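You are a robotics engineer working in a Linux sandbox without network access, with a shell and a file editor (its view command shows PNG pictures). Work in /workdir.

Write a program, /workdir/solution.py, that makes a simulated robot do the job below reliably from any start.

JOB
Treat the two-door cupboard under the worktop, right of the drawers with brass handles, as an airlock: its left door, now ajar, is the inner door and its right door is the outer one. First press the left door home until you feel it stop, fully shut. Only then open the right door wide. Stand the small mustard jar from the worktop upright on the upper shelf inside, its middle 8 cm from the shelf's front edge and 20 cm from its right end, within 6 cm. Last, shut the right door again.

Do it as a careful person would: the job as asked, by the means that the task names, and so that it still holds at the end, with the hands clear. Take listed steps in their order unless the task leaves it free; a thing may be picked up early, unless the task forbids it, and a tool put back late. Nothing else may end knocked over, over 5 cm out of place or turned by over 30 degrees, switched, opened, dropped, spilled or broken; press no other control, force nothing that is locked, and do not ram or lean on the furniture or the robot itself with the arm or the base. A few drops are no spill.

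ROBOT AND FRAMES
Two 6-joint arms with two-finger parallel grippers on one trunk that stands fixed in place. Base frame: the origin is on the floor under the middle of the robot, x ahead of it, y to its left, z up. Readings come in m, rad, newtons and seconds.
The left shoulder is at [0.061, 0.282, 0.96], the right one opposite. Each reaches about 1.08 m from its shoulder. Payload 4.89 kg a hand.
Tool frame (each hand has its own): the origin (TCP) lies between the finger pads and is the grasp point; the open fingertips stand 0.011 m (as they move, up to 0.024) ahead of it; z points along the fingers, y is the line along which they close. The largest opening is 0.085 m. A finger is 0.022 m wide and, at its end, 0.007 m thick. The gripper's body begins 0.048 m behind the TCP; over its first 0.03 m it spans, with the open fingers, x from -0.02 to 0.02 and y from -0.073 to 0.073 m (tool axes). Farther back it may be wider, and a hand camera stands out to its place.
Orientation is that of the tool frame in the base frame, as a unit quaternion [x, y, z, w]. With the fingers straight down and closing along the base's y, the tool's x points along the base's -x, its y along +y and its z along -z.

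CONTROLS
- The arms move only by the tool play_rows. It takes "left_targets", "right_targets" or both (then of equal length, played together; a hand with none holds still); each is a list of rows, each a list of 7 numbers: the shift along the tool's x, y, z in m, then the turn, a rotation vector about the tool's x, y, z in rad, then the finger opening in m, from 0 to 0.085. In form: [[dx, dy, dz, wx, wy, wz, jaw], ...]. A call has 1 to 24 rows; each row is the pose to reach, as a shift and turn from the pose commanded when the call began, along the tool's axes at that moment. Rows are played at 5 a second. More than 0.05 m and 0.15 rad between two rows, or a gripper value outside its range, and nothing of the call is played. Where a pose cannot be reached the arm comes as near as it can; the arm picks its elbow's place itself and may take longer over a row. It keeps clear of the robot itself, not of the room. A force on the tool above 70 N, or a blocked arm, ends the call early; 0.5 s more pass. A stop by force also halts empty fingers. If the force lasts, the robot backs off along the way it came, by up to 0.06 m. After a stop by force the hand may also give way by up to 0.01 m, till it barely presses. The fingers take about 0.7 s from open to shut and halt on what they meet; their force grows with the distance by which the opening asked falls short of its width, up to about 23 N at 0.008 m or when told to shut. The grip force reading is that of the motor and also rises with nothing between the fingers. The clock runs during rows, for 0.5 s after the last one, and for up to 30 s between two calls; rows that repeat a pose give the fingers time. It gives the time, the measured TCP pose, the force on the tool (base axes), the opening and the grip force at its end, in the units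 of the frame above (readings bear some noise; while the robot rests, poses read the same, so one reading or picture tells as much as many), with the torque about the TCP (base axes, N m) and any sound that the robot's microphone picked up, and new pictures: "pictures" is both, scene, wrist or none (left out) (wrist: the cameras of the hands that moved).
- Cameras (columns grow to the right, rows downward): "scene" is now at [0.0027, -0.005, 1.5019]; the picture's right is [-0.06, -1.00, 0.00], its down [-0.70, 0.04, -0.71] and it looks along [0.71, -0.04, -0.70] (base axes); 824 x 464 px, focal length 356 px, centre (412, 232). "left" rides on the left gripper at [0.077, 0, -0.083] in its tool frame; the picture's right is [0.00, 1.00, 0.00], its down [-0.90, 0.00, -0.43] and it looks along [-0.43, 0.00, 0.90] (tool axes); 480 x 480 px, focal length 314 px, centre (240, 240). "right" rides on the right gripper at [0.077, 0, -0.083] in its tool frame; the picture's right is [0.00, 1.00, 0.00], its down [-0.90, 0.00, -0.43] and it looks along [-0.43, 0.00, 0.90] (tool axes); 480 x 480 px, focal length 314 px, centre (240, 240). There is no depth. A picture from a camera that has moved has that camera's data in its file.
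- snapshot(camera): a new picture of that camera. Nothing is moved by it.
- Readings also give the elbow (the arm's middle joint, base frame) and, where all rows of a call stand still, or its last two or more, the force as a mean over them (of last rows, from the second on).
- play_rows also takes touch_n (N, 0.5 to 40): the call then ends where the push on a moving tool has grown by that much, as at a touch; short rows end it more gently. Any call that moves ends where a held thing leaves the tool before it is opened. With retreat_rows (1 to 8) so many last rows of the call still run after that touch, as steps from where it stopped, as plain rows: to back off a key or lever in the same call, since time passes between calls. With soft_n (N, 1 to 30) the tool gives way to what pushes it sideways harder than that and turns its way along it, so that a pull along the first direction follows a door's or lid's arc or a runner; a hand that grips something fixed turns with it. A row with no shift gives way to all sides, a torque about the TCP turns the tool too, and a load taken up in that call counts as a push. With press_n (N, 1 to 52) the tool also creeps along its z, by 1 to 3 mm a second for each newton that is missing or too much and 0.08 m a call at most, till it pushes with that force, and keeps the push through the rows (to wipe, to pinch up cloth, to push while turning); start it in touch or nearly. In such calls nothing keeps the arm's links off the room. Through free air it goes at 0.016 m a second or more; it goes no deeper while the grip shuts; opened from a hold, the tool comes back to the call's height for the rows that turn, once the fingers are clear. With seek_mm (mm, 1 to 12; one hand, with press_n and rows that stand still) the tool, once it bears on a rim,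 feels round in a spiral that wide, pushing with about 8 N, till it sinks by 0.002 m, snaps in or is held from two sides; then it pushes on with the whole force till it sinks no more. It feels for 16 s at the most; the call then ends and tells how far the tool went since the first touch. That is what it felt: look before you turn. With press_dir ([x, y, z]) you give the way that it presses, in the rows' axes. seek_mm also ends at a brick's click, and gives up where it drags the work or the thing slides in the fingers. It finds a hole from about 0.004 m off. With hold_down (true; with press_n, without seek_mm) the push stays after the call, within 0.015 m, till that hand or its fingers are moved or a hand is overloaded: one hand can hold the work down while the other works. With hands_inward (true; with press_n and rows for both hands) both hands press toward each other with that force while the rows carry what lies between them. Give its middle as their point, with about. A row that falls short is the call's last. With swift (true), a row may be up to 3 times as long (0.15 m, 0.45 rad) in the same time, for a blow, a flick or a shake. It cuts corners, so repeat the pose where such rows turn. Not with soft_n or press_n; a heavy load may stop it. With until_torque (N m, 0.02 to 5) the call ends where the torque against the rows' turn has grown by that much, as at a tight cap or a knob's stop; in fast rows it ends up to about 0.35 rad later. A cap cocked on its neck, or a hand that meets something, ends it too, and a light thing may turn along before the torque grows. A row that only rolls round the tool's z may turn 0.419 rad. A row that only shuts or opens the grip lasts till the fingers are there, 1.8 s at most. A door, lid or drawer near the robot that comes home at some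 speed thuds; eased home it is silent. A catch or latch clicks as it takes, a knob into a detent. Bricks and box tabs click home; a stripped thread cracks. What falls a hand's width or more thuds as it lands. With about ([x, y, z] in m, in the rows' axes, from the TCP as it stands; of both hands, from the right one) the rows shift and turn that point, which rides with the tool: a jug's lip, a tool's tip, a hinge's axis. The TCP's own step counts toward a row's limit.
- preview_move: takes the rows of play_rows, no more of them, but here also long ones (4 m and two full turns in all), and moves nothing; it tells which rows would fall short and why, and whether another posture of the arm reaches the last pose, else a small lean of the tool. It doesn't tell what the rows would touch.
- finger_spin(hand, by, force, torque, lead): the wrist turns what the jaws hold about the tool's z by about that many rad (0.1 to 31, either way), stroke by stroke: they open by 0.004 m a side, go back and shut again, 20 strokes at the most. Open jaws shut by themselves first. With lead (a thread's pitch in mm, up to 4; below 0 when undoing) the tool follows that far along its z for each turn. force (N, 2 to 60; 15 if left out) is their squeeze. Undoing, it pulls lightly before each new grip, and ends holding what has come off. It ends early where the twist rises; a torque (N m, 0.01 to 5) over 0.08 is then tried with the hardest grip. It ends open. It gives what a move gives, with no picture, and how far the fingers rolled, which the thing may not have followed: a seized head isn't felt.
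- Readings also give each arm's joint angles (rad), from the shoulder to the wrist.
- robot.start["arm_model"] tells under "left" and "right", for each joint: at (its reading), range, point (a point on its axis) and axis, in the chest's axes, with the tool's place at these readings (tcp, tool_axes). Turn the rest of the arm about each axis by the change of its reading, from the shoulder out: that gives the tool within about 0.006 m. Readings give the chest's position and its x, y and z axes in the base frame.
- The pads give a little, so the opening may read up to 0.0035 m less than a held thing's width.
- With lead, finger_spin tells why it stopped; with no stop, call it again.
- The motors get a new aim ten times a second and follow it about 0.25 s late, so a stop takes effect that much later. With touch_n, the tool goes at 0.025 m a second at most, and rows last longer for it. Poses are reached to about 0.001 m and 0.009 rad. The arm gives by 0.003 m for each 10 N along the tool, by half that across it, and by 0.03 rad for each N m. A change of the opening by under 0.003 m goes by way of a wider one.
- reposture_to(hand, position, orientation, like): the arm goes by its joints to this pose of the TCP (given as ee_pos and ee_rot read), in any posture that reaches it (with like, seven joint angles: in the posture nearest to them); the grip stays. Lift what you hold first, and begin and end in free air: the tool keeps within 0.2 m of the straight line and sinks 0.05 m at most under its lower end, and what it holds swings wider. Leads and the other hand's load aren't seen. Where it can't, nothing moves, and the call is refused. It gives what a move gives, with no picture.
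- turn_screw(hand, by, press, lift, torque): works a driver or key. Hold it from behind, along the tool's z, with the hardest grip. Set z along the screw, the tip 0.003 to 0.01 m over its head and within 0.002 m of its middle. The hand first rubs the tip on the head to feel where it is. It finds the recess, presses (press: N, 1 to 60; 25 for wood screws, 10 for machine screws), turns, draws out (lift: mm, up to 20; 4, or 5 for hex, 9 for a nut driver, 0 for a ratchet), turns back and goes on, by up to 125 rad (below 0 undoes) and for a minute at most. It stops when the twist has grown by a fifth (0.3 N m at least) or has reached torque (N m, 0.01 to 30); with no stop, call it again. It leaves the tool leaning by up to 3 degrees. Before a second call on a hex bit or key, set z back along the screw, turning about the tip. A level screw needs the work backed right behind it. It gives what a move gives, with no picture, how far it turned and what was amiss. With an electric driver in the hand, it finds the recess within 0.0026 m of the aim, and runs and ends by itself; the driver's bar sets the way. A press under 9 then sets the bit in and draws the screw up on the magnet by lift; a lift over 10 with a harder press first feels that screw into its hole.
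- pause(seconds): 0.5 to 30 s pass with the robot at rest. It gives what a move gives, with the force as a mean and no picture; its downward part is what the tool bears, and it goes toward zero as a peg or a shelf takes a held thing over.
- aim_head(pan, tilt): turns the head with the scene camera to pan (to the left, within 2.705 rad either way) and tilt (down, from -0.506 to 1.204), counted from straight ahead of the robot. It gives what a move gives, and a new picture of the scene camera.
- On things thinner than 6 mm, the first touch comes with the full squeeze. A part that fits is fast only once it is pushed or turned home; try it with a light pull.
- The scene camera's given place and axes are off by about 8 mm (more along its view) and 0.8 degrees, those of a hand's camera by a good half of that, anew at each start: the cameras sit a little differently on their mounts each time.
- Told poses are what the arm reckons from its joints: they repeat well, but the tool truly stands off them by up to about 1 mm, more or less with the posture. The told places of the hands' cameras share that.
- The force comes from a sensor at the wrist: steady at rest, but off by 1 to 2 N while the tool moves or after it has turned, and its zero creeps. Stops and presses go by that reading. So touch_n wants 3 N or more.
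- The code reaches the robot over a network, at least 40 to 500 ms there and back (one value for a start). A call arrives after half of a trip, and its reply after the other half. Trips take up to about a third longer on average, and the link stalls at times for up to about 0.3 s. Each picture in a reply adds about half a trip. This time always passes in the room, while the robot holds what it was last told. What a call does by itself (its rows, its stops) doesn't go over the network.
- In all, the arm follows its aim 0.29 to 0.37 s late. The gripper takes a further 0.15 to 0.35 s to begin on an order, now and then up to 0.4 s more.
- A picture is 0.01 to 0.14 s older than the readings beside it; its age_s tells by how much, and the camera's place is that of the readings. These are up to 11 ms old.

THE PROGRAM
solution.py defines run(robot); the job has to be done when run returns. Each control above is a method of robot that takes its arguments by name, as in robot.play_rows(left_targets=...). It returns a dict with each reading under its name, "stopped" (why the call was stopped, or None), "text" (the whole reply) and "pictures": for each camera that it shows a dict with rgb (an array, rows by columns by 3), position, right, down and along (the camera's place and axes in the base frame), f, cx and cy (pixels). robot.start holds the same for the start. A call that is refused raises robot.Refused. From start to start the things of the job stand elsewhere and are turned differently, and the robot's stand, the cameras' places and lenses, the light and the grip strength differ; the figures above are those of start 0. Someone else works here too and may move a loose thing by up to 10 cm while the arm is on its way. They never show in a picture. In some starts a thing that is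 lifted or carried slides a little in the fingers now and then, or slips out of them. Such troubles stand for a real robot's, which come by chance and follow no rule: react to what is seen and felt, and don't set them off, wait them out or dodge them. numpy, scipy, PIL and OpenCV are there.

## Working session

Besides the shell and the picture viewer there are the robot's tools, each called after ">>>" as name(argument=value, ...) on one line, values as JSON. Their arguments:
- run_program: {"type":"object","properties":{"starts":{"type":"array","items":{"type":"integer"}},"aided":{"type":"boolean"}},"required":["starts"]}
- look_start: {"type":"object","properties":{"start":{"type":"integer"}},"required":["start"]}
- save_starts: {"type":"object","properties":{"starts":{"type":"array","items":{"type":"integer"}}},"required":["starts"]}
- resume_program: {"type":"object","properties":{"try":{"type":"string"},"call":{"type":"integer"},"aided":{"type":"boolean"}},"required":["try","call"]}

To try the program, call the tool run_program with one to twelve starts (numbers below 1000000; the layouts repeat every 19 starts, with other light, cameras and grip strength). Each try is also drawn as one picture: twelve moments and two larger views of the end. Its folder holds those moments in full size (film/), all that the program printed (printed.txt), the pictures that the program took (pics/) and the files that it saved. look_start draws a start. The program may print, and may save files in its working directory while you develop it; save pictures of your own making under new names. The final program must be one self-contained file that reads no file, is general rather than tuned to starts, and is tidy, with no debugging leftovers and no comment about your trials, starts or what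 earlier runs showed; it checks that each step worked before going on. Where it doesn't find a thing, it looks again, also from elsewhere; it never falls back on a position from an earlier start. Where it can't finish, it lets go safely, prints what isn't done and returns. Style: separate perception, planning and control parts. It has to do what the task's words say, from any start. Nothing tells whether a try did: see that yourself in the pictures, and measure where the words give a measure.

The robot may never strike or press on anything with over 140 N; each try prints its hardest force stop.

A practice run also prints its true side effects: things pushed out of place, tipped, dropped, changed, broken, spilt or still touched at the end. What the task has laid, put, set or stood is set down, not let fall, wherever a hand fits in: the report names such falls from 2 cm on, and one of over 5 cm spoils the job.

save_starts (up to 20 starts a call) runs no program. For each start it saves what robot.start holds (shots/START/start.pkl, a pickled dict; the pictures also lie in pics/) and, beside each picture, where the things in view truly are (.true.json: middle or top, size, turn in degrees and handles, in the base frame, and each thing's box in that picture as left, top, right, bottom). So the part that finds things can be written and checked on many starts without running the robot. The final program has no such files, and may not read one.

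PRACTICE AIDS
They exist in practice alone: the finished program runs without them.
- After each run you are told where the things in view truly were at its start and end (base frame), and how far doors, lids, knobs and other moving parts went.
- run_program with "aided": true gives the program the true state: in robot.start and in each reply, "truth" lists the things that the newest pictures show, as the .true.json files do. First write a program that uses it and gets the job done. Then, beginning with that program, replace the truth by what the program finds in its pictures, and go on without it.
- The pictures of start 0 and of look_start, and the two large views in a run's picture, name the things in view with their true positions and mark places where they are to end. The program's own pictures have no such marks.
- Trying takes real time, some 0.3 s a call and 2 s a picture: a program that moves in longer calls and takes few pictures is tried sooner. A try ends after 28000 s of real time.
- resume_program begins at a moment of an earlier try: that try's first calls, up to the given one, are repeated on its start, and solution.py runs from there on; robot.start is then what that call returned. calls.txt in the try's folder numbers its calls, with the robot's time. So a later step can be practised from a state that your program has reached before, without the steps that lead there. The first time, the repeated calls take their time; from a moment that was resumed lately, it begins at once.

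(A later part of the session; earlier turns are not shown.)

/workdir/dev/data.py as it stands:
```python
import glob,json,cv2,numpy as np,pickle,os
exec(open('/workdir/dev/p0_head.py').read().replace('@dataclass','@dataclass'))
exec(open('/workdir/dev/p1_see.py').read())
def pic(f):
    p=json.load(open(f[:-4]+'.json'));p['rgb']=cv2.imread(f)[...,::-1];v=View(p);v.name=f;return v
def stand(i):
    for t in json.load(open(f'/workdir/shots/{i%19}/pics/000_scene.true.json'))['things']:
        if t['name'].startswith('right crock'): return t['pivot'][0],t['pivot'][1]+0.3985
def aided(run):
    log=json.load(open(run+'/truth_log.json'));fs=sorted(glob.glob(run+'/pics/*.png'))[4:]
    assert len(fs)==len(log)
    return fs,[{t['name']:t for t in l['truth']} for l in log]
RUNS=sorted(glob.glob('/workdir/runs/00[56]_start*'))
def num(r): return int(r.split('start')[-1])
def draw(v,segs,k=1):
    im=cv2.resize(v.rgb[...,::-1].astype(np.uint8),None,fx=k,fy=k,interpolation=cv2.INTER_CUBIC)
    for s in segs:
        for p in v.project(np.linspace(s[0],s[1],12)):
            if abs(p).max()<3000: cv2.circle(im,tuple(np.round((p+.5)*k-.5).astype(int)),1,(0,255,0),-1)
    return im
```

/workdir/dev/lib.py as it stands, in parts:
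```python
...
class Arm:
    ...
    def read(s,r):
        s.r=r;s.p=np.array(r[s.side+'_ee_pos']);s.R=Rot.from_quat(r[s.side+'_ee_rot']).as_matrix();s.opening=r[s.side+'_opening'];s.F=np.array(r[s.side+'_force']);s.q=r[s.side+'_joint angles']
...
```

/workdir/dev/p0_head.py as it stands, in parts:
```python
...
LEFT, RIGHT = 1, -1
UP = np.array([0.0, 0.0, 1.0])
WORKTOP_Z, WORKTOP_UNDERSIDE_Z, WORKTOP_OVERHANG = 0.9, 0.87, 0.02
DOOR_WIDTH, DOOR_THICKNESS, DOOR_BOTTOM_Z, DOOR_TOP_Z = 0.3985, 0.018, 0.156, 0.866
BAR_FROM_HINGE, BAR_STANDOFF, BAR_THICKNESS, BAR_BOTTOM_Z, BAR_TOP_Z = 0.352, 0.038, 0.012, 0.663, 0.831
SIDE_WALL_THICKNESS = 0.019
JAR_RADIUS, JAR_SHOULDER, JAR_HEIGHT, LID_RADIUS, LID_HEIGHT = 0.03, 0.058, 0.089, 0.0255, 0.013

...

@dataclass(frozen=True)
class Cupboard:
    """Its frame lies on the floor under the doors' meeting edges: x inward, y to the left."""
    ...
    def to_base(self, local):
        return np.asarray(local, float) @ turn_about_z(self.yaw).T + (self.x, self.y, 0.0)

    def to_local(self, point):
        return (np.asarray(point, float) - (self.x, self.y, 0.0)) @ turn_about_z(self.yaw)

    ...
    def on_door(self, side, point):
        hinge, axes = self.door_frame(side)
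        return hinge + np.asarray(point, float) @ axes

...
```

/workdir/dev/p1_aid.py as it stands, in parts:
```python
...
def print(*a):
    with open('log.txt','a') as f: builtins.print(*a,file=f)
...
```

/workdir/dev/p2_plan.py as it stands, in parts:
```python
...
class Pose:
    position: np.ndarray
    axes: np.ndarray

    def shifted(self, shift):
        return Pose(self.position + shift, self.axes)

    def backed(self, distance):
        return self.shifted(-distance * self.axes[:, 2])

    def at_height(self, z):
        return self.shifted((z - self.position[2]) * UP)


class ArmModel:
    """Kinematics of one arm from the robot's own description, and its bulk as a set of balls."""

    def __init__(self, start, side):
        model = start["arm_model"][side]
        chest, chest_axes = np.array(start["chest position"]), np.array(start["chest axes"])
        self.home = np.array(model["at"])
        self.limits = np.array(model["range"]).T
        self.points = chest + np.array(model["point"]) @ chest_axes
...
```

View /workdir/v.png

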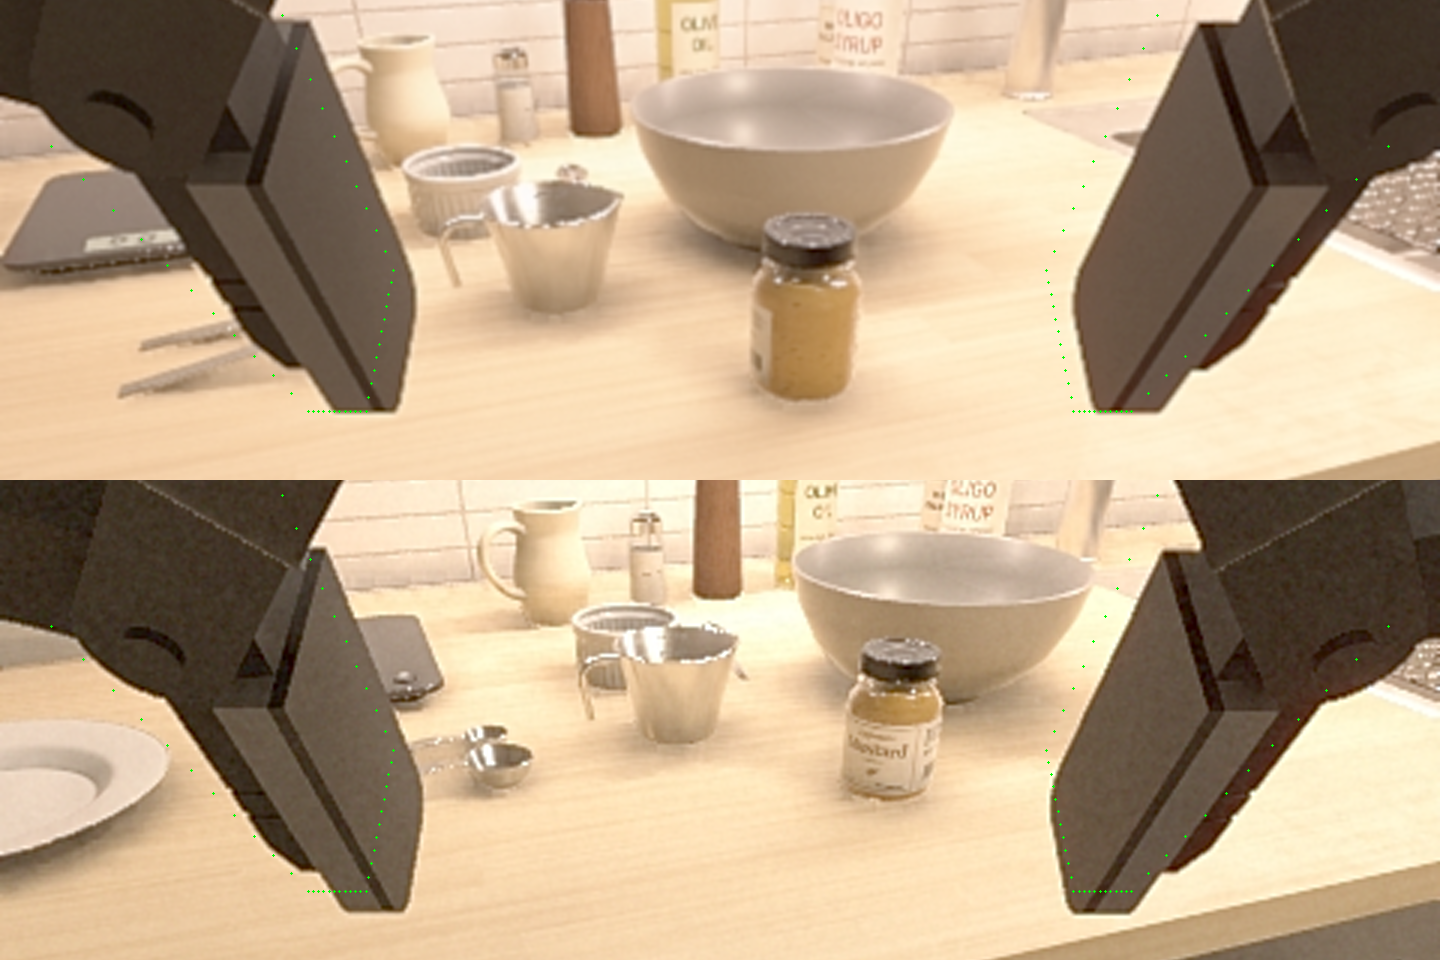

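```bash
cd /workdir/dev; cat > p1_see.py <<'E'

# --------------------------------------------------------------------------------------
# Perception: the cupboard and its shelf by their edges, the jar by its lid and its colour.
# --------------------------------------------------------------------------------------

class View:
    """One picture with its camera."""

    def __init__(self, picture, correction=0.0):
        self.position = np.asarray(picture["position"], float) + correction
        self.axes = np.array([picture["right"], picture["down"], picture["along"]], float)
        self.focal, self.centre = picture["f"], np.array([picture["cx"], picture["cy"]]) - 0.5
        self.size = picture["rgb"].shape[1::-1]
        red, green, blue = cv2.split(cv2.GaussianBlur(np.asarray(picture["rgb"], np.float32), (0, 0), 0.8))
        self.light = np.log((red + green + blue) / 3 + 12.0)
        self.yellow = (np.minimum(red, green) - blue) / (green + blue + 16.0)
        self._edges = {}

    def project(self, points):
        """Pixels of the points; those behind the camera land far outside the picture."""
        local = (points - self.position) @ self.axes.T
        depth = local[..., 2:]
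        return np.where(depth > 0.02, self.centre + self.focal * local[..., :2] / np.maximum(depth, 0.02), -1e4)

    def shows(self, points):
        pixels = self.project(points)
        return ((pixels > 0) & (pixels < self.size)).all(axis=-1)

    def sample(self, image, points):
        """The image's values where an array of points (..., 3) appears; zero outside the picture."""
        pixels = self.project(points).reshape(-1, points.shape[-2], 2).astype(np.float32)
        values = [cv2.remap(image, pixels[first:first + 30000], None, cv2.INTER_LINEAR)
                  for first in range(0, len(pixels), 30000)]
        return np.concatenate(values).reshape(points.shape[:-1] + image.shape[2:])

    def edges(self, blur):
        """Edge directions as doubled angles, so that steps and thin lines of any contrast count alike."""
        if blur not in self._edges:
            gx, gy = cv2.Scharr(self.light, -1, 1, 0) / 32, cv2.Scharr(self.light, -1, 0, 1) / 32
            field = np.dstack([gx * gx - gy * gy, 2 * gx * gy]) / (gx * gx + gy * gy + 0.025 ** 2)[..., None]
            self._edges[blur] = cv2.GaussianBlur(field, (0, 0), blur) * max(1.0, blur / 2.5)
        return self._edges[blur]


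def grid(*axes):
    return np.stack(np.meshgrid(*axes, indexing="ij"), axis=-1).reshape(-1, len(axes))


def climb(score, start, steps):
    """The parameters near `start` with the highest score; `steps` gives their scales."""
    steps = np.asarray(steps, float)
    simplex = np.vstack([np.zeros(len(steps)), np.eye(len(steps))])
    result = minimize(lambda shift: -score(*(start + shift * steps)), simplex[0], method="Nelder-Mead",
                      options={"initial_simplex": simplex, "xatol": 0.03, "fatol": 1e-3})
    return start + result.x * steps


def camera_correction(view, tool):
    """How far a hand's camera sits from its told place (tool axes), by the outline of the open pads."""
    pad = np.array([(-0.011, 0.0425, -0.024), (-0.011, 0.0425, 0.006), (-0.007, 0.0425, 0.011),
                    (0.011, 0.0425, 0.011), (0.011, 0.0495, 0.011), (0.011, 0.0495, 0.006)])
    outward = {0: (0, -1, 0), 2: (0, -1, 0), 3: (0, 0, 1), 4: (0, 1, 0)}
    rim = np.vstack([np.linspace(pad[i], pad[i + 1], 10)[1:-1] * (1, sign, 1) for i in outward for sign in (1, -1)])
    normals = np.vstack([np.tile(way, (8, 1)) * (1, sign, 1) for way in outward.values() for sign in (1, -1)])

    def contrast(shifts, width):
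        inside, outside = (view.sample(view.light, tool.position + (rim + way * normals - shifts[:, None]) @ tool.axes.T)
                           for way in (-width, width))
        return np.tanh(outside - inside).mean(axis=1)

    shifts = grid(*[np.arange(-0.014, 0.0141, 0.001)] * 3)
    shift = climb(lambda *shift: contrast(np.array([shift]), 0.0004)[0],
                  shifts[contrast(shifts, 0.001).argmax()], [0.001] * 3)
    return shift, contrast(shift[None], 0.001)[0]


def edge_support(views, segments, blur):
    """How well the pictures bear out each straight edge in an array (..., 2, 3): 0 for none, 1 for full."""
    share = np.linspace(0.03, 0.97, 14)[:, None]
    span = segments[..., 1:, :] - segments[..., :1, :]
    points = segments[..., :1, :] + share * span
    total = seen = 0.0
    for view in views:
        tx, ty = np.moveaxis(view.project(points + 0.01 * span) - view.project(points), -1, 0)
        cosine, sine = np.moveaxis(view.sample(view.edges(blur), points), -1, 0)
        total += ((cosine * (ty * ty - tx * tx) - sine * 2 * tx * ty) / (tx * tx + ty * ty + 1e-9)).sum(axis=-1)
        seen += view.shows(points).sum(axis=-1)
    return total / np.maximum(seen, len(share) * len(views) / 2)


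def worktop_edges(cupboard):
    return cupboard.to_base([[(-WORKTOP_OVERHANG, y, z), (-WORKTOP_OVERHANG, y + 0.4, z)]
                             for z in (WORKTOP_Z, WORKTOP_UNDERSIDE_Z) for y in (-0.6, -0.2, 0.2)])


def door_edges(cupboard, side):
    """Both sides of a door's bar, then the hinge side, free side, bottom and top of its face."""
    bar = [[(along, BAR_STANDOFF, BAR_BOTTOM_Z), (along, BAR_STANDOFF, BAR_TOP_Z)]
           for along in (BAR_FROM_HINGE - BAR_THICKNESS / 2, BAR_FROM_HINGE + BAR_THICKNESS / 2)]
    sides = [[(along, 0, DOOR_BOTTOM_Z), (along, 0, DOOR_TOP_Z)] for along in (0, DOOR_WIDTH)]
    ends = [[(0, 0, z), (DOOR_WIDTH, 0, z)] for z in (DOOR_BOTTOM_Z, DOOR_TOP_Z)]
    return cupboard.on_door(side, bar + sides + ends)


def cupboard_edges(cupboard):
    return np.vstack([worktop_edges(cupboard), door_edges(cupboard, LEFT), door_edges(cupboard, RIGHT)])


def find_cupboard(views):
    """The pair of doors under the worktop whose left one is ajar, or None."""
    def support(states, edges, blur):
        return edge_support(views, np.array([edges(Cupboard(*state)) for state in states]), blur).mean(axis=1)

    def refined(state):
        for blur in (5, 3):
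            state = climb(lambda *state: support([state], cupboard_edges, blur)[0], state, (0.01, 0.01, 1, 2))
        return state

    fronts = grid(np.arange(0.45, 1.1, 0.01), [0.15], np.arange(-20, 21, 2.0))
    found = []
    for x, y, yaw in fronts[np.argsort(-support(fronts, worktop_edges, 5))[:5]]:
        states = [(*Cupboard(x, y, yaw).to_base((0, along, 0))[:2], yaw, ajar)
                  for along, ajar in grid(np.arange(-0.4, 0.4, 0.015), np.arange(8, 48, 4))]
        found.append(refined(np.array(states[support(states, cupboard_edges, 5).argmax()])))
    scores = support(found, cupboard_edges, 3)
    return Cupboard(*found[scores.argmax()]), scores.max()


def sharpen_cupboard(views, cupboard):
    """The cupboard's sideways place from a close look at its shut doors, or None if they don't show so."""
    def moved(along):
        x, y, _ = cupboard.to_base((0, along, 0))
        return replace(cupboard, x=x, y=y)

    def support(along):
        edges = np.array([door_edges(moved(along), side)[[0, 1, 3]] for side in (LEFT, RIGHT)])
        return edge_support(views, edges, 2).mean(axis=1)

    along = max(np.arange(-0.03, 0.03, 0.0005), key=lambda along: support(along).sum())
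    return moved(along), support(along)


def find_shelf(views, cupboard):
    """The cupboard with the front edge of its upper shelf filled in, or None."""
    def support(places, blur):
        edges = [[[(setback, y, z - drop) for y in (-0.35, -0.08)] for drop in (0.0, SHELF_THICKNESS)]
                 for setback, z in places]
        return edge_support(views, cupboard.to_base(edges), blur).mean(axis=1)

    places = grid(np.arange(0.02, 0.12, 0.003), np.arange(0.4, 0.7, 0.003))
    setback, z = climb(lambda *place: support([place], 1.5)[0], places[support(places, 2).argmax()], (0.003, 0.003))
    return replace(cupboard, shelf_setback=setback, shelf_z=z), support([(setback, z)], 1.5)[0]

E
sed -i 's/^SIDE_WALL_THICKNESS = 0.019/SIDE_WALL_THICKNESS, SHELF_THICKNESS = 0.019, 0.018/' p0_head.py
python3 - <<'E'
s=open('p2_plan.py').read();a=s.index('@dataclass(frozen=True)\nclass Pose');b=s.index('class ArmModel')
pose=s[a:b];open('p2_plan.py','w').write(s[:a]+s[b:])
h=open('p0_head.py').read();h=h.replace('@dataclass(frozen=True)\nclass Cupboard',pose+'@dataclass(frozen=True)\nclass Cupboard');open('p0_head.py','w').write(h)
d=open('data.py').read()
d=d.replace("def pic(f):","def pic(f,corr=None):").replace("v=View(p);v.name=f;return v","v=View(p);v.name=f;v.rgb=p['rgb']\n    if corr is not None and 'scene' not in f: v.position=v.position+tool(v).axes@corr[f.split('_')[-1][:-4]]\n    return v")
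d+='''
def tool(v):
    a=np.radians(25.5);C=np.array([[0,1,0],[-np.cos(a),0,-np.sin(a)],[-np.sin(a),0,np.cos(a)]]);R=v.axes.T@C
    return Pose(v.position-R@np.array([0.077,0,-0.0833]),R)
'''
open('data.py','w').write(d)
E
cat > t1.py <<'E'
from data import *
import time
np.set_printoptions(precision=1,suppress=True,linewidth=200)
CORR={}
for r in RUNS:
    fs,T=aided(r);X,Y=stand(num(r));t=time.time()
    cs=[camera_correction(pic(fs[i]),tool(pic(fs[i]))) for i in (1,9,2,3)]
    corr=dict(left=cs[0][0],right=cs[2][0]);CORR[r]=corr;t1=time.time()
    V=[pic(f,corr) for f in fs[:8]]
    c,s=find_cupboard(V[:3]);t2=time.time()
    c2,s2=sharpen_cupboard([V[3]],replace(c,x=X,left_angle=0))
    c3,s3=find_shelf(V[6:8],c2)
    print(num(r),*[f'{1000*a}{b:.2f}' for a,b in cs[:3]],'| cup',np.array([1000*(c.x-X),1000*(c.y-Y),c.yaw,c.left_angle]),round(s,2),'| y %.1f'%(1000*(c2.y-Y)),s2*100,'| shelf',1000*np.array([c3.shelf_setback,c3.shelf_z]),round(s3,2),'t %.1f %.1f'%((t1-t)/4,t2-t1))
pickle.dump(CORR,open('corr.pkl','wb'))
E
python3 t1.py
```

```text
15 [-0.1  3.1 -0.2]0.76 [ 0.   3.1 -0.3]0.76 [ 1.1 -0.3  2. ]0.61 | cup [-3.3  4.5 -0.2 20.1] 0.45 | y 2.0 [55.6 59.7] | shelf [ 32.  518.5] 0.64 t 0.8 2.3
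5 [ 1.   2.3 -6.3]0.73 [ 1.   2.3 -6.3]0.73 [1.7 3.3 3.7]0.55 | cup [ 1.2  4.1 -0.5 20.1] 0.46 | y 2.1 [52.5 59.7] | shelf [ 36.  517.5] 0.62 t 1.8 2.4
8 [ 0.8  5.3 -1.6]0.57 [ 0.5  5.7 -0.3]0.47 [-2.3  2.7  6. ]0.57 | cup [-9.  -1.8 -1.2 19.1] 0.43 | y -0.8 [54.3 60.6] | shelf [ 37.5 517.8] 0.58 t 3.7 2.1
0 [-2.9 -2.  -1.3]0.63 [-3.2 -1.8 -1.2]0.48 [-3.1 -2.1  0.4]0.62 | cup [-5.2 -0.1 -0.2 19.3] 0.38 | y -0.1 [56.9 61.6] | shelf [ 33.6 518.6] 0.61 t 2.6 2.9
1 [ 3.1 -5.3 -6. ]0.67 [ 3.4 -5.3 -6.5]0.69 [1.7 3.5 3.2]0.56 | cup [-5.4 -3.2 -0.3 19.1] 0.44 | y 1.3 [59.  64.7] | shelf [ 32.1 517.8] 0.63 t 2.3 2.5
10 [ 6.3 -3.2 -3.7]0.73 [ 6.4 -3.3 -4.2]0.72 [3.9 1.  7.4]0.59 | cup [-4.5  2.8 -0.2 19.4] 0.46 | y -1.2 [56.4 62.6] | shelf [ 31.3 518. ] 0.6 t 0.7 2.0
2 [ 0.8  2.4 -1.2]0.61 [ 1.2  2.3 -1.9]0.63 [-4.7  0.4  2.4]0.43 | cup [-4.2  3.3 -0.  19.6] 0.44 | y 1.8 [57.9 63.3] | shelf [ 31.2 518.2] 0.6 t 0.9 3.0
3 [1.8 1.6 3. ]0.61 [1.8 1.6 3.1]0.60 [-1.1 -3.5  5.2]0.57 | cup [-6.8 -4.8 -0.6 19. ] 0.45 | y -2.3 [52.  59.4] | shelf [ 34.5 518.3] 0.58 t 0.9 2.8
4 [ 2.6 -0.4 -2.8]0.73 [ 2.7 -0.4 -2.8]0.73 [ 5.4 -0.5 -6.6]0.66 | cup [-5.4 -4.7 -0.3 19.7] 0.47 | y -0.7 [58.2 61.9] | shelf [ 33.2 519. ] 0.61 t 0.7 2.6
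5 [ 1.   2.3 -6.3]0.73 [ 1.1  2.3 -6.4]0.72 [1.7 3.3 3.7]0.55 | cup [ 1.2  4.2 -0.4 20.1] 0.46 | y 2.2 [52.6 59.9] | shelf [ 34.8 518.6] 0.61 t 0.6 2.0
6 [ 2.   3.1 10.2]0.67 [ 2.   3.1 10.3]0.66 [0.7 3.5 1.9]0.61 | cup [-1.6  2.8 -0.1 20. ] 0.43 | y -0.7 [54.5 58.5] | shelf [ 33.8 519.2] 0.69 t 0.6 2.9
7 [ 1.4 -0.   0.9]0.65 [ 1.4 -0.1  0.3]0.56 [-1.9 -1.8 -4. ]0.55 | cup [-9.2  3.  -0.4 19.3] 0.41 | y 0.5 [57.2 61.3] | shelf [ 31.7 519.5] 0.59 t 0.5 2.0
9 [-4.9 -2.  14.4]0.71 [-4.9 -2.  14.4]0.71 [ 3.7 -3.9  3.2]0.49 | cup [-9.5 -0.6 -0.2 19. ] 0.43 | y 2.4 [54.7 60.7] | shelf [ 33.1 518.9] 0.61 t 0.7 2.4
```

```bash
cd /workdir/dev; python3 - <<'E'
s=open('p1_see.py').read()
s=s.replace("""    shifts = grid(*[np.arange(-0.014, 0.0141, 0.001)] * 3)
    shift = climb(lambda *shift: contrast(np.array([shift]), 0.0004)[0],
                  shifts[contrast(shifts, 0.001).argmax()], [0.001] * 3)
""","""    shifts = grid(*[np.arange(-reach, reach, step) for reach, step in ((0.016, 0.002), (0.014, 0.001), (0.024, 0.002))])
    shift = shifts[contrast(shifts, 0.0012).argmax()]
    for width in (0.0008, 0.0004):
        shift = climb(lambda *shift: contrast(np.array([shift]), width)[0], shift, [0.001] * 3)
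""")
s+='''
class JarSketch:
    """Points on and beside a jar as one camera sees it, for arrays of middles and axes (n, 3)."""

    def __init__(self, view, middles, axes):
        self.view, self.axes = view, np.broadcast_to(axes, middles.shape)[:, None]
        self.feet = middles[:, None] - JAR_HEIGHT / 2 * self.axes
        sight = view.position - self.feet
        level = sight - (sight * self.axes).sum(axis=-1, keepdims=True) * self.axes
        self.distance = np.linalg.norm(level, axis=-1, keepdims=True) + 1e-6
        self.front = level / self.distance
        self.side = np.cross(self.axes, self.front)

    def points(self, heights, radius, bearings):
        """Points at each height above the foot and each bearing from the camera's side."""
        height, bearing = grid(heights, np.radians(bearings)).T[..., None]
        return self.feet + height * self.axes + radius * (np.cos(bearing) * self.front + np.sin(bearing) * self.side)

    def flanks(self, heights, radius):
        """Points on the left and right outline of a cylinder about the jar's axis."""
        height, sign = grid(heights, (-1, 1)).T[..., None]
        lean = np.minimum(radius / self.distance, 0.9)
        return self.feet + height * self.axes + radius * (lean * self.front + sign * np.sqrt(1 - lean ** 2) * self.side)

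    def likeness(self):
        """0 to 1: a lid darker than what is beside it, over a shoulder yellower than what is beside that."""
        view, lid_z = self.view, [JAR_HEIGHT - LID_HEIGHT / 2]
        lid_points = self.points(lid_z, LID_RADIUS, (-55, -25, 0, 25, 55))
        lid = view.sample(view.light, lid_points).mean(axis=1)
        beside_lid = view.sample(view.light, self.flanks(lid_z, LID_RADIUS + 0.008))
        shoulder = view.sample(view.yellow, self.points((0.054, 0.059), JAR_RADIUS, (-50, -20, 20, 50))).mean(axis=1)
        beside_shoulder = view.sample(view.yellow, self.flanks([0.055], JAR_RADIUS + 0.01))
        dark = np.tanh(np.maximum(beside_lid - lid[:, None], 0) / 0.6).mean(axis=1)
        mustard = np.tanh(np.maximum(shoulder[:, None] - beside_shoulder, 0) / 0.2).mean(axis=1)
        return dark * mustard * view.shows(lid_points).all(axis=1)

    def outline_fit(self, width):
        """How sharply the picture changes across the outlines of the lid and the body."""
        view, rim = self.view, JAR_HEIGHT - LID_HEIGHT
        lid_z, body_z, across = np.linspace(rim + 0.002, JAR_HEIGHT - 0.002, 4), np.linspace(0.008, 0.054, 8), (-50, -25, 0, 25, 50)

        def step(image, inside, outside, scale):
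            return np.tanh((view.sample(image, outside) - view.sample(image, inside)) / scale)

        lid_sides = step(view.light, self.flanks(lid_z, LID_RADIUS - width), self.flanks(lid_z, LID_RADIUS + width), 1.0)
        lid_rim = step(view.light, self.points([rim + width], LID_RADIUS, across), self.points([rim - width], LID_RADIUS, across), 1.0)
        body = [np.abs(step(image, self.flanks(body_z, JAR_RADIUS - width), self.flanks(body_z, JAR_RADIUS + width), scale))
                for image, scale in ((view.light, 1.0), (view.yellow, 0.4))]
        foot = step(view.yellow, self.points([0.003 - width], JAR_RADIUS, across), self.points([0.003 + width], JAR_RADIUS, across), 0.4)
        return lid_sides.mean(axis=1) + 0.5 * lid_rim.mean(axis=1) + 0.5 * sum(body).mean(axis=1) + 0.5 * foot.mean(axis=1)


def find_jar(view, places):
    """The foot of the upright jar, near one of the given places on a level surface, or None."""
    middles = places + JAR_HEIGHT / 2 * UP
    likeness = JarSketch(view, middles, UP).likeness()
    middle = middles[likeness.argmax()]
    pixel = np.linalg.norm(middle - view.position) / view.focal

    def score(middles, width):
        sketch = JarSketch(view, middles, UP)
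        return sketch.outline_fit(width) + 0.5 * sketch.likeness()

    near = middle + grid(np.arange(-0.024, 0.0241, 0.001), np.arange(-0.024, 0.0241, 0.001), [0.0])
    middle = near[score(near, max(1.5 * pixel, 0.0015)).argmax()]
    return middle - JAR_HEIGHT / 2 * UP, likeness.max(), JarSketch(view, middle[None], UP).likeness()[0], score(middle[None], max(1.5 * pixel, 0.0015))[0], places[likeness.argmax()], likeness


def worktop_places(cupboard):
    return cupboard.to_base(grid(np.arange(0.0, 0.5, 0.005), np.arange(-0.45, 0.65, 0.005), [WORKTOP_Z]))


def shelf_places(cupboard):
    return cupboard.to_base(grid(np.arange(0.03, 0.35, 0.004), np.arange(-0.37, 0.05, 0.004), [cupboard.shelf_z]))

'''
open('p1_see.py','w').write(s)
E
cat > t2.py <<'E'
from data import *
import time
np.set_printoptions(precision=0,suppress=True,linewidth=200)
CORR=pickle.load(open('corr.pkl','rb'))
for r in RUNS:
    fs,T=aided(r);X,Y=stand(num(r));c=Cupboard(X,Y,0,0,0,0.037,0.52);out=[]
    J=T[0]['mustard jar']['centre']
    for i in (0,9,10,12,-5,-4):
        if i==-5: J=T[i]['mustard jar']['centre']
        v=pic(fs[i],CORR[r]);P=worktop_places(c) if i>=0 else shelf_places(c)
        f,l0,l1,s,p0,L=find_jar(v,P)
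        other=L[np.linalg.norm(P-p0,axis=1)>0.08].max()
        out.append(f'{1000*(f-J)[:2]} {l1:.2f}/{other:.2f} {s:.1f}'.ljust(27))
    print('%2d'%num(r),*out)
E
time python3 t2.py
```

```text
15 [2. 7.] 0.64/0.28 1.7       [-1.  5.] 0.56/0.41 1.0     [1. 1.] 0.69/0.23 1.2       [ 1. -0.] 0.62/0.45 1.5     [2. 4.] 0.39/0.30 0.9       [-4.  7.] 0.54/0.15 1.5    
 5 [36. 13.] 0.60/0.12 1.3     [ 5. -3.] 0.57/0.20 1.1     [ 1. -0.] 0.58/0.25 1.1     [ 7. -1.] 0.64/0.25 1.1     [2. 1.] 0.40/0.14 0.9       [26.  7.] 0.41/0.15 1.1    
 8 [-11. -10.] 0.63/0.21 1.6   [-2. -0.] 0.56/0.47 1.4     [-2.  2.] 0.62/0.32 1.0     [ 1. -2.] 0.62/0.20 1.4     [9. 3.] 0.48/0.24 0.8       [-12.  -3.] 0.62/0.16 1.6  
 0 [-13.  17.] 0.50/0.15 1.4   [ 5. -4.] 0.45/0.31 1.0     [ 0. -2.] 0.56/0.23 0.9     [ 0. -2.] 0.55/0.20 1.3     [ 1. -3.] 0.31/0.14 0.7     [-7. 23.] 0.37/0.17 1.2    
 1 [ -2. -16.] 0.54/0.19 1.4   [-3.  1.] 0.56/0.16 0.9     [ 8. -0.] 0.66/0.19 1.0     [ 9. -0.] 0.43/0.22 1.0     [23.  4.] 0.54/0.14 0.6     [ -5. -19.] 0.52/0.14 1.4  
10 [0. 5.] 0.64/0.14 1.6       [-3.  8.] 0.58/0.47 1.1     [0. 1.] 0.70/0.26 1.2       [ 1. -0.] 0.40/0.43 1.4     [ 4. -0.] 0.38/0.21 1.0     [ 3. 10.] 0.45/0.13 1.3    
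 2 [14.  7.] 0.61/0.16 1.6     [-9. 10.] 0.60/0.59 1.3     [ 0. -0.] 0.63/0.26 1.2     [ 3. -0.] 0.59/0.43 1.5     [5. 4.] 0.37/0.25 1.0       [15.  7.] 0.48/0.15 1.5    
 3 [-2. -8.] 0.34/0.16 0.9     [-9.  8.] 0.61/0.50 1.3     [ 0. -0.] 0.65/0.33 1.1     [3. 1.] 0.66/0.27 1.3       [27.  5.] 0.53/0.12 0.7     [-1. -9.] 0.39/0.12 1.2    
 4 [-3. -8.] 0.40/0.13 1.2     [ 2. -5.] 0.56/0.21 1.4     [ 0. -2.] 0.61/0.23 1.0     [ 1. -2.] 0.65/0.26 1.3     [ 4. -2.] 0.40/0.16 0.9     [-1. -6.] 0.50/0.15 1.5    
 5 [36. 13.] 0.60/0.12 1.3     [ 5. -4.] 0.58/0.19 1.1     [ 1. -0.] 0.58/0.31 1.1     [10. -1.] 0.67/0.24 1.1     [4. 3.] 0.41/0.13 0.6       [24.  6.] 0.51/0.15 1.3    
 6 [-12.   7.] 0.61/0.12 1.4   [ 4. -4.] 0.30/0.24 0.8     [1. 1.] 0.67/0.25 1.1       [3. 1.] 0.64/0.35 1.5       [23.  5.] 0.51/0.24 0.8     [-11.  10.] 0.44/0.14 1.4  
 7 [-34.   4.] 0.43/0.13 1.1   [-10.   5.] 0.70/0.36 1.5   [1. 2.] 0.64/0.22 1.1       [2. 1.] 0.61/0.24 1.5       [22.  5.] 0.52/0.15 0.8     [-20.  16.] 0.35/0.13 1.2  
 9 [-17. -17.] 0.56/0.18 1.4   [-4.  1.] 0.58/0.40 1.2     [1. 1.] 0.64/0.27 1.2       [ 2. -0.] 0.64/0.27 1.5     [ 9. -0.] 0.37/0.16 0.8     [ -9. -11.] 0.37/0.14 1.2  
real	0m13.751s
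user	0m13.074s
sys	0m0.977s
```

```bash
cd /workdir/dev; cat > t3.py <<'E'
from data import *
CORR=pickle.load(open('corr.pkl','rb'))
def crop(v,J,k=3,half=75):
    sk=JarSketch(v,np.array([[J[0],J[1],J[2]-0.043+JAR_HEIGHT/2]]),UP)
    P=np.vstack([sk.flanks(np.linspace(.076,.089,4),LID_RADIUS)[0],sk.flanks(np.linspace(.005,.058,8),JAR_RADIUS)[0],sk.points([.076],LID_RADIUS,range(-75,76,25))[0],sk.points([.089],LID_RADIUS,range(-180,180,30))[0],sk.points([.003],JAR_RADIUS,range(-75,76,25))[0]])
    v.rgb=255*(v.rgb/255)**0.6
    im=draw(v,[np.array([p,p]) for p in P],k);c=(v.project(np.array(J))*k).astype(int);h=half*k
    im=cv2.copyMakeBorder(im,h,h,h,h,0);return im[c[1]:c[1]+2*h,c[0]+h//4:c[0]+2*h-h//4][::-1,::-1]
rows=[[],[]]
for n,i in [(4,10),(1,12),(6,12),(0,12),(3,-5),(4,-5),(7,-5),(10,-5)]:
    r=RUNS[n];fs,T=aided(r);rows[i<0].append(crop(pic(fs[i],CORR[r]),T[i]['mustard jar']['centre'] if i<0 else T[0]['mustard jar']['centre'],3,80) if i!=12 else cv2.resize(crop(pic(fs[i],CORR[r]),T[0]['mustard jar']['centre'],2,120),(360,480)))
cv2.imwrite('/workdir/v.png',np.vstack([np.hstack(r) for r in rows]))
for n in (0,2,5,6,7):
    r=RUNS[n];fs,T=aided(r);X,Y=stand(num(r));c=Cupboard(X,Y,0);v=pic(fs[9],CORR[r]);P=worktop_places(c)
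    f,l0,l1,s,p0,L=find_jar(v,P);L[np.linalg.norm(P-p0,axis=1)<0.08]=0;print(c.to_local(f).round(2),c.to_local(P[L.argmax()]).round(2),v.project(P[L.argmax()]+0.08*UP).round(),L.max())
E
python3 t3.py
```

```text
[0.16 0.06 0.9 ] [0.08 0.1  0.9 ] [214. 326.] 0.40965784
[0.23 0.12 0.9 ] [0.48 0.06 0.9 ] [253. 415.] 0.47094673
[0.09 0.06 0.9 ] [0.01 0.1  0.9 ] [180. 327.] 0.4710053
[0.1  0.03 0.9 ] [0.49 0.06 0.9 ] [243. 409.] 0.5898528
[ 0.1  -0.02  0.9 ] [0.5  0.05 0.9 ] [246. 415.] 0.5039136
```

View /workdir/v.png

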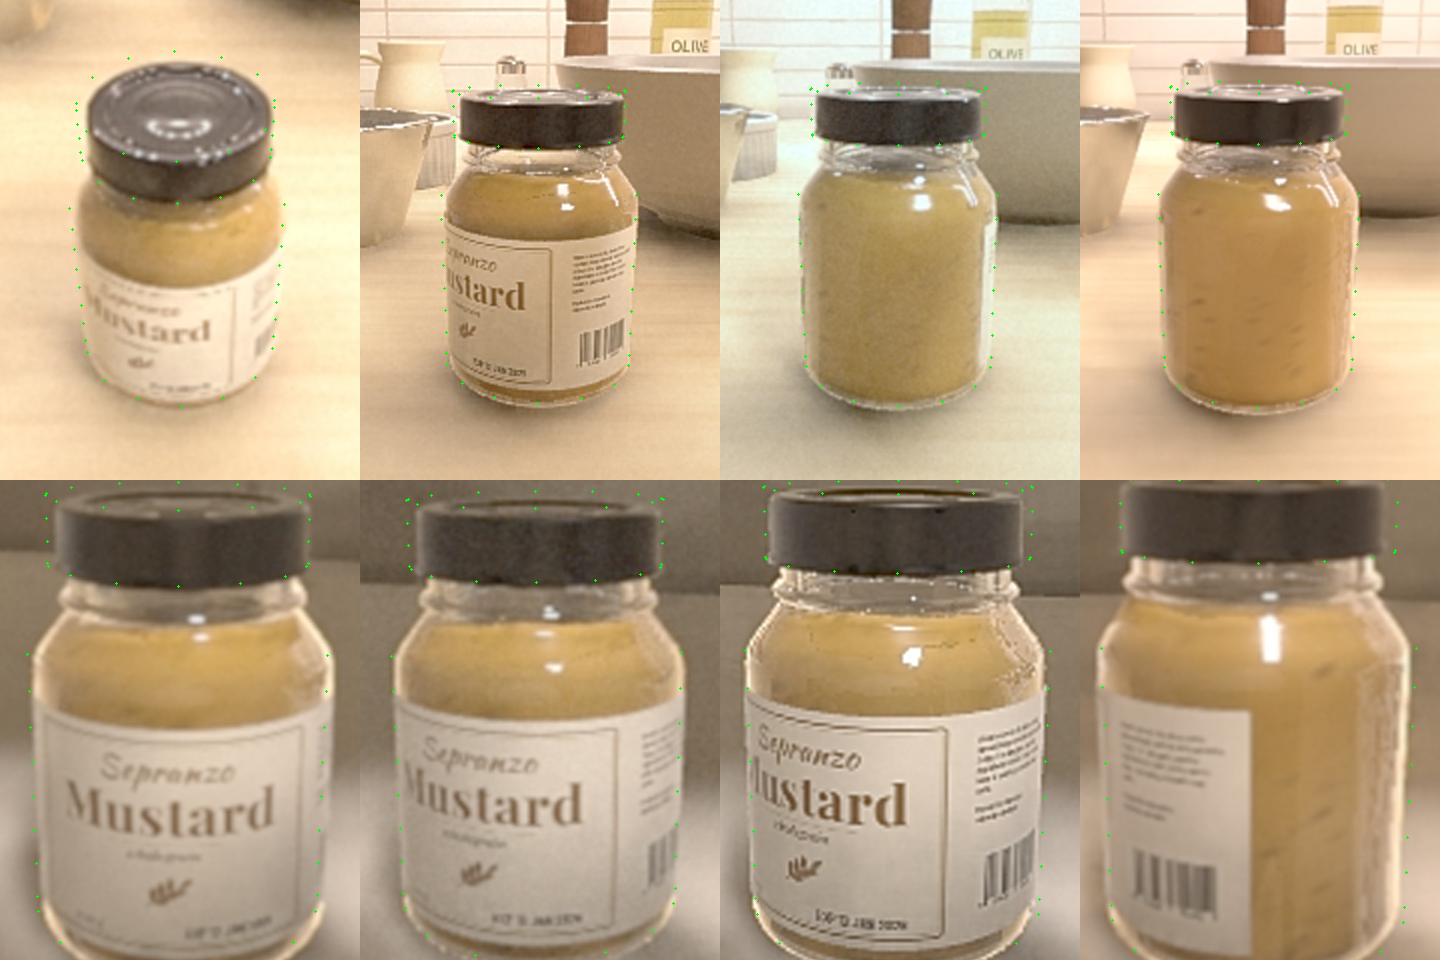

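```bash
cd /workdir/dev; sed -i 's/= 0.03, 0.058, 0.089, 0.0255, 0.013/= 0.03, 0.058, 0.0885, 0.0244, 0.012/' p0_head.py; python3 - <<'E'
s=open('p1_see.py').read()
a=s.index('    def likeness(self)');b=s.index('def worktop_places')
s=s[:a]+'''    def likeness(self):
        """0 to 1: a lid darker than all round it, over a shoulder yellower than what is beside it."""
        view, lid_z = self.view, [JAR_HEIGHT - LID_HEIGHT / 2]
        lid_points = self.points(lid_z, LID_RADIUS, (-55, -25, 0, 25, 55))
        shoulder_points = self.points((JAR_SHOULDER - 0.004, JAR_SHOULDER), JAR_RADIUS, (-50, -20, 20, 50))
        lid = view.sample(view.light, lid_points).mean(axis=1, keepdims=True)
        around_lid = view.sample(view.light, np.hstack([
            self.flanks(lid_z, LID_RADIUS + 0.008), self.points([JAR_HEIGHT + 0.009], LID_RADIUS, [180])]))
        under_lid = view.sample(view.light, shoulder_points).mean(axis=1, keepdims=True)
        shoulder = view.sample(view.yellow, shoulder_points).mean(axis=1, keepdims=True)
        beside_shoulder = view.sample(view.yellow, self.flanks([JAR_SHOULDER], JAR_RADIUS + 0.01))

        def excess(more, less, scale):
            return np.tanh(np.maximum(more - less, 0) / scale).mean(axis=1)

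        return (excess(around_lid, lid, 0.5) * excess(under_lid, lid, 0.3) * excess(shoulder, beside_shoulder, 0.2)
                * view.shows(lid_points).all(axis=1))

    def lid_outline(self, width):
        """0 to 1: how sharply the picture brightens out of the lid's outline."""
        rim, arc = JAR_HEIGHT - LID_HEIGHT, np.array([-60, -30, 0, 30, 60])

        def outline(growth):
            radius = LID_RADIUS + growth
            return self.view.sample(self.view.light, np.hstack([
                self.flanks(np.linspace(rim + 0.002, JAR_HEIGHT - 0.002, 7), radius),
                self.points([rim - growth], radius, arc), self.points([JAR_HEIGHT + growth], radius, arc + 180)]))

        return np.tanh(outline(width) - outline(-width)).mean(axis=1)


def find_jar(view, places):
    """The foot of the upright jar, near one of the given places on a level surface, or None."""
    middles = places + JAR_HEIGHT / 2 * UP
    likeness = JarSketch(view, middles, UP).likeness()
    middle = middles[likeness.argmax()]
    width = max(1.5 * np.linalg.norm(middle - view.position) / view.focal, 0.001)
    for reach, step in ((0.05, 0.002), (0.005, 0.0003)):
        near = middle + grid(np.arange(-reach, reach, step), np.arange(-reach, reach, step), [0.0])
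        sketch = JarSketch(view, near, UP)
        outline, like = sketch.lid_outline(width), sketch.likeness()
        best = (outline + 0.2 * like).argmax()
        middle = near[best]
    return middle - JAR_HEIGHT / 2 * UP, like[best], outline[best], places[likeness.argmax()], likeness


'''+s[b:]
s=s.replace("np.arange(0.0, 0.5, 0.005)","np.arange(0.0, 0.42, 0.005)")
open('p1_see.py','w').write(s)
E
cat > t2.py <<'E'
from data import *
import time
np.set_printoptions(precision=0,suppress=True,linewidth=200)
CORR=pickle.load(open('corr.pkl','rb'))
for r in RUNS:
    fs,T=aided(r);X,Y=stand(num(r));c=Cupboard(X,Y,0,0,0,0.037,0.52);out=[]
    J=T[0]['mustard jar']['centre']
    for i in (0,9,10,12,-5,-4):
        if i==-5: J=T[i]['mustard jar']['centre']
        v=pic(fs[i],CORR[r]);P=worktop_places(c) if i>=0 else shelf_places(c)
        f,l1,s,p0,L=find_jar(v,P)
        out.append(f'{1000*(f-J)[:2]} {l1:.2f} {s:.2f}'.ljust(22))
    neg=[find_jar(pic(fs[i],CORR[r]),P)[1:3] for i,P in ((-4,worktop_places(c)),(-3,worktop_places(c)),(-2,worktop_places(c)),(-1,worktop_places(c)),(5,shelf_places(c)),(6,shelf_places(c)),(7,shelf_places(c)))]
    print('%2d'%num(r),*out,'neg %.2f %.2f'%max(neg,key=lambda x:x[0]*x[1]))
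E
time python3 t2.py
```

```text
15 [-5.  4.] 0.62 0.68    [-24.  20.] 0.25 0.32  [-3.  0.] 0.66 0.48    [0. 0.] 0.60 0.40      [-11.   2.] 0.40 0.31  [-5.  7.] 0.56 0.78    neg 0.14 0.59
 5 [34. 12.] 0.55 0.69    [0. 1.] 0.45 0.38      [-1. -1.] 0.53 0.58    [-0. -1.] 0.52 0.54    [-1. -0.] 0.37 0.35    [24.  6.] 0.42 0.71    neg 0.06 0.42
 8 [-17. -12.] 0.60 0.68  [-11.   3.] 0.56 0.59  [-4.  0.] 0.61 0.49    [ 3. -0.] 0.71 0.54    [-8.  2.] 0.46 0.33    [-14.  -3.] 0.61 0.75  neg 0.03 0.42
 0 [-14.  16.] 0.45 0.72  [-1. -0.] 0.34 0.34    [-1. -2.] 0.47 0.49    [-1. -1.] 0.60 0.35    [-6. -5.] 0.21 0.27    [-8. 22.] 0.42 0.72    neg 0.03 0.48
 1 [ -5. -17.] 0.45 0.74  [-9.  4.] 0.37 0.40    [-1. -1.] 0.52 0.58    [ 4. -0.] 0.42 0.40    [-6.  0.] 0.34 0.27    [ -6. -19.] 0.51 0.76  neg 0.06 0.34
10 [-2.  4.] 0.62 0.68    [-17.  15.] 0.55 0.27  [-3.  0.] 0.61 0.59    [-1.  0.] 0.49 0.41    [-8.  2.] 0.38 0.29    [2. 9.] 0.48 0.71      neg 0.05 0.35
 2 [7. 6.] 0.62 0.70      [-18.  12.] 0.63 0.38  [-4.  0.] 0.59 0.48    [2. 0.] 0.62 0.45      [-5. -4.] 0.41 0.31    [14.  6.] 0.53 0.74    neg 0.05 0.40
 3 [-17.  -7.] 0.00 0.45  [-15.  10.] 0.49 0.57  [6. 1.] 0.66 0.37      [-3.  3.] 0.57 0.27    [-5. -4.] 0.30 0.30    [-2. -8.] 0.42 0.70    neg 0.03 0.31
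 4 [-9. -7.] 0.32 0.46    [-4. -3.] 0.60 0.60    [ 0. -1.] 0.61 0.40    [-13.  -4.] 0.59 0.30  [-8.  0.] 0.38 0.28    [-4. -6.] 0.47 0.76    neg 0.20 0.45
 5 [34. 12.] 0.55 0.69    [0. 1.] 0.45 0.37      [-0. -1.] 0.54 0.59    [-0. -1.] 0.50 0.53    [-6.  1.] 0.28 0.31    [23.  6.] 0.53 0.76    neg 0.06 0.41
 6 [-20.   6.] 0.45 0.58  [ 4. -3.] 0.32 0.34    [-3.  1.] 0.42 0.37    [4. 2.] 0.61 0.36      [10.  3.] 0.50 0.30    [-11.   9.] 0.46 0.79  neg 0.20 0.27
 7 [-38.   3.] 0.30 0.59  [-14.   7.] 0.64 0.62  [-0.  1.] 0.66 0.60    [0. 1.] 0.64 0.59      [-1. -2.] 0.43 0.30    [-21.  15.] 0.36 0.65  neg 0.11 0.47
 9 [-26. -19.] 0.43 0.64  [-7.  3.] 0.56 0.42    [-2.  0.] 0.61 0.60    [3. 1.] 0.65 0.51      [11.  2.] 0.50 0.27    [-10. -13.] 0.38 0.70  neg 0.28 0.28
real	0m29.373s
user	0m28.187s
sys	0m1.594s
```

```bash
cd /workdir/dev; cat > t4.py <<'E'
from data import *
import data
np.set_printoptions(precision=0,suppress=True,linewidth=220)
CORR=pickle.load(open('corr.pkl','rb'))
D=[]
for r in RUNS:
    fs,T=aided(r);J=T[0]['mustard jar']['centre']
    for k,i in enumerate((10,12,-5,9)):
        D.append((k,pic(fs[i],CORR[r]),np.array(T[i]['mustard jar']['centre'] if i==-5 else J)+[0,0,JAR_HEIGHT/2-0.043]))
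def outline(sk,width,lr,rim,far,lin,foot):
    arc=np.array([-60,-30,0,30,60]);v=sk.view;img=np.exp(v.light) if lin else v.light
    def o(g):
        P=[sk.flanks(np.linspace(rim+0.002,JAR_HEIGHT-0.002,7),lr+g),sk.points([rim-g],lr+g,arc)]
        if far: P.append(sk.points([JAR_HEIGHT+g],lr+g,arc+180))
        return v.sample(img,np.hstack(P))
    d=o(width)-o(-width)
    return (np.sign(d)*np.sqrt(np.abs(d))/8 if lin else np.tanh(d)).mean(axis=1)
for lin,far,px,lr in [(0,1,1.5,.0244),(0,0,1.5,.0244),(0,0,1,.0244),(1,0,1,.0244),(1,0,1.5,.0244),(1,1,1,.0244),(1,0,1,.0247),(1,0,.7,.0247)]:
    E=[[],[],[],[]]
    for k,v,m in D:
        w=px*np.linalg.norm(m-v.position)/v.focal
        near=m+grid(np.arange(-.025,.025,.0005),np.arange(-.02,.02,.0005) if k==3 else np.arange(-.008,.008,.0003),[0.]);sk=JarSketch(v,near,UP)
        E[k].append(1000*(near[outline(sk,w,lr,.0765,far,lin,0).argmax()]-m)[0])
    print(lin,far,px,lr,*[f'{np.mean(e):5.1f}±{np.std(e):4.1f} max {np.abs(e).max():4.1f} |' for e in E])
E
python3 t4.py
```

```text
0 1 1.5 0.0244  -1.9± 2.7 max  6.5 |  -2.5± 5.4 max 14.5 |  -8.2± 2.8 max 12.0 | -11.5± 7.9 max 23.0 |
0 0 1.5 0.0244  -1.2± 0.9 max  3.0 |  -2.3± 5.5 max 15.5 |  -8.3± 3.3 max 11.5 | -10.7± 7.9 max 21.0 |
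0 0 1 0.0244  -0.3± 2.4 max  6.5 |  -4.5± 4.1 max  9.5 |  -7.4± 2.4 max 11.5 |  -6.9± 8.5 max 22.0 |
1 0 1 0.0244  -1.5± 0.7 max  3.0 |  -4.2± 5.2 max 17.0 |  -3.9± 8.3 max 13.0 |  -9.1± 8.0 max 23.0 |
1 0 1.5 0.0244  -1.4± 0.9 max  3.0 |  -3.8± 5.1 max 16.0 |  -1.9± 9.4 max 12.5 | -11.5± 7.8 max 21.5 |
1 1 1 0.0244  -2.2± 2.5 max  5.0 |  -5.9± 5.5 max 17.0 |  -8.7± 3.1 max 13.0 | -11.0± 7.7 max 25.0 |
1 0 1 0.0247   0.2± 2.4 max  6.5 |  -6.4± 4.4 max 14.5 |  -5.2± 6.8 max 11.5 |  -8.7± 8.0 max 22.0 |
1 0 0.7 0.0247   0.6± 2.8 max  6.0 |  -7.6± 4.1 max 15.0 |  -5.3± 6.7 max 12.0 |  -7.1± 9.0 max 24.5 |
```

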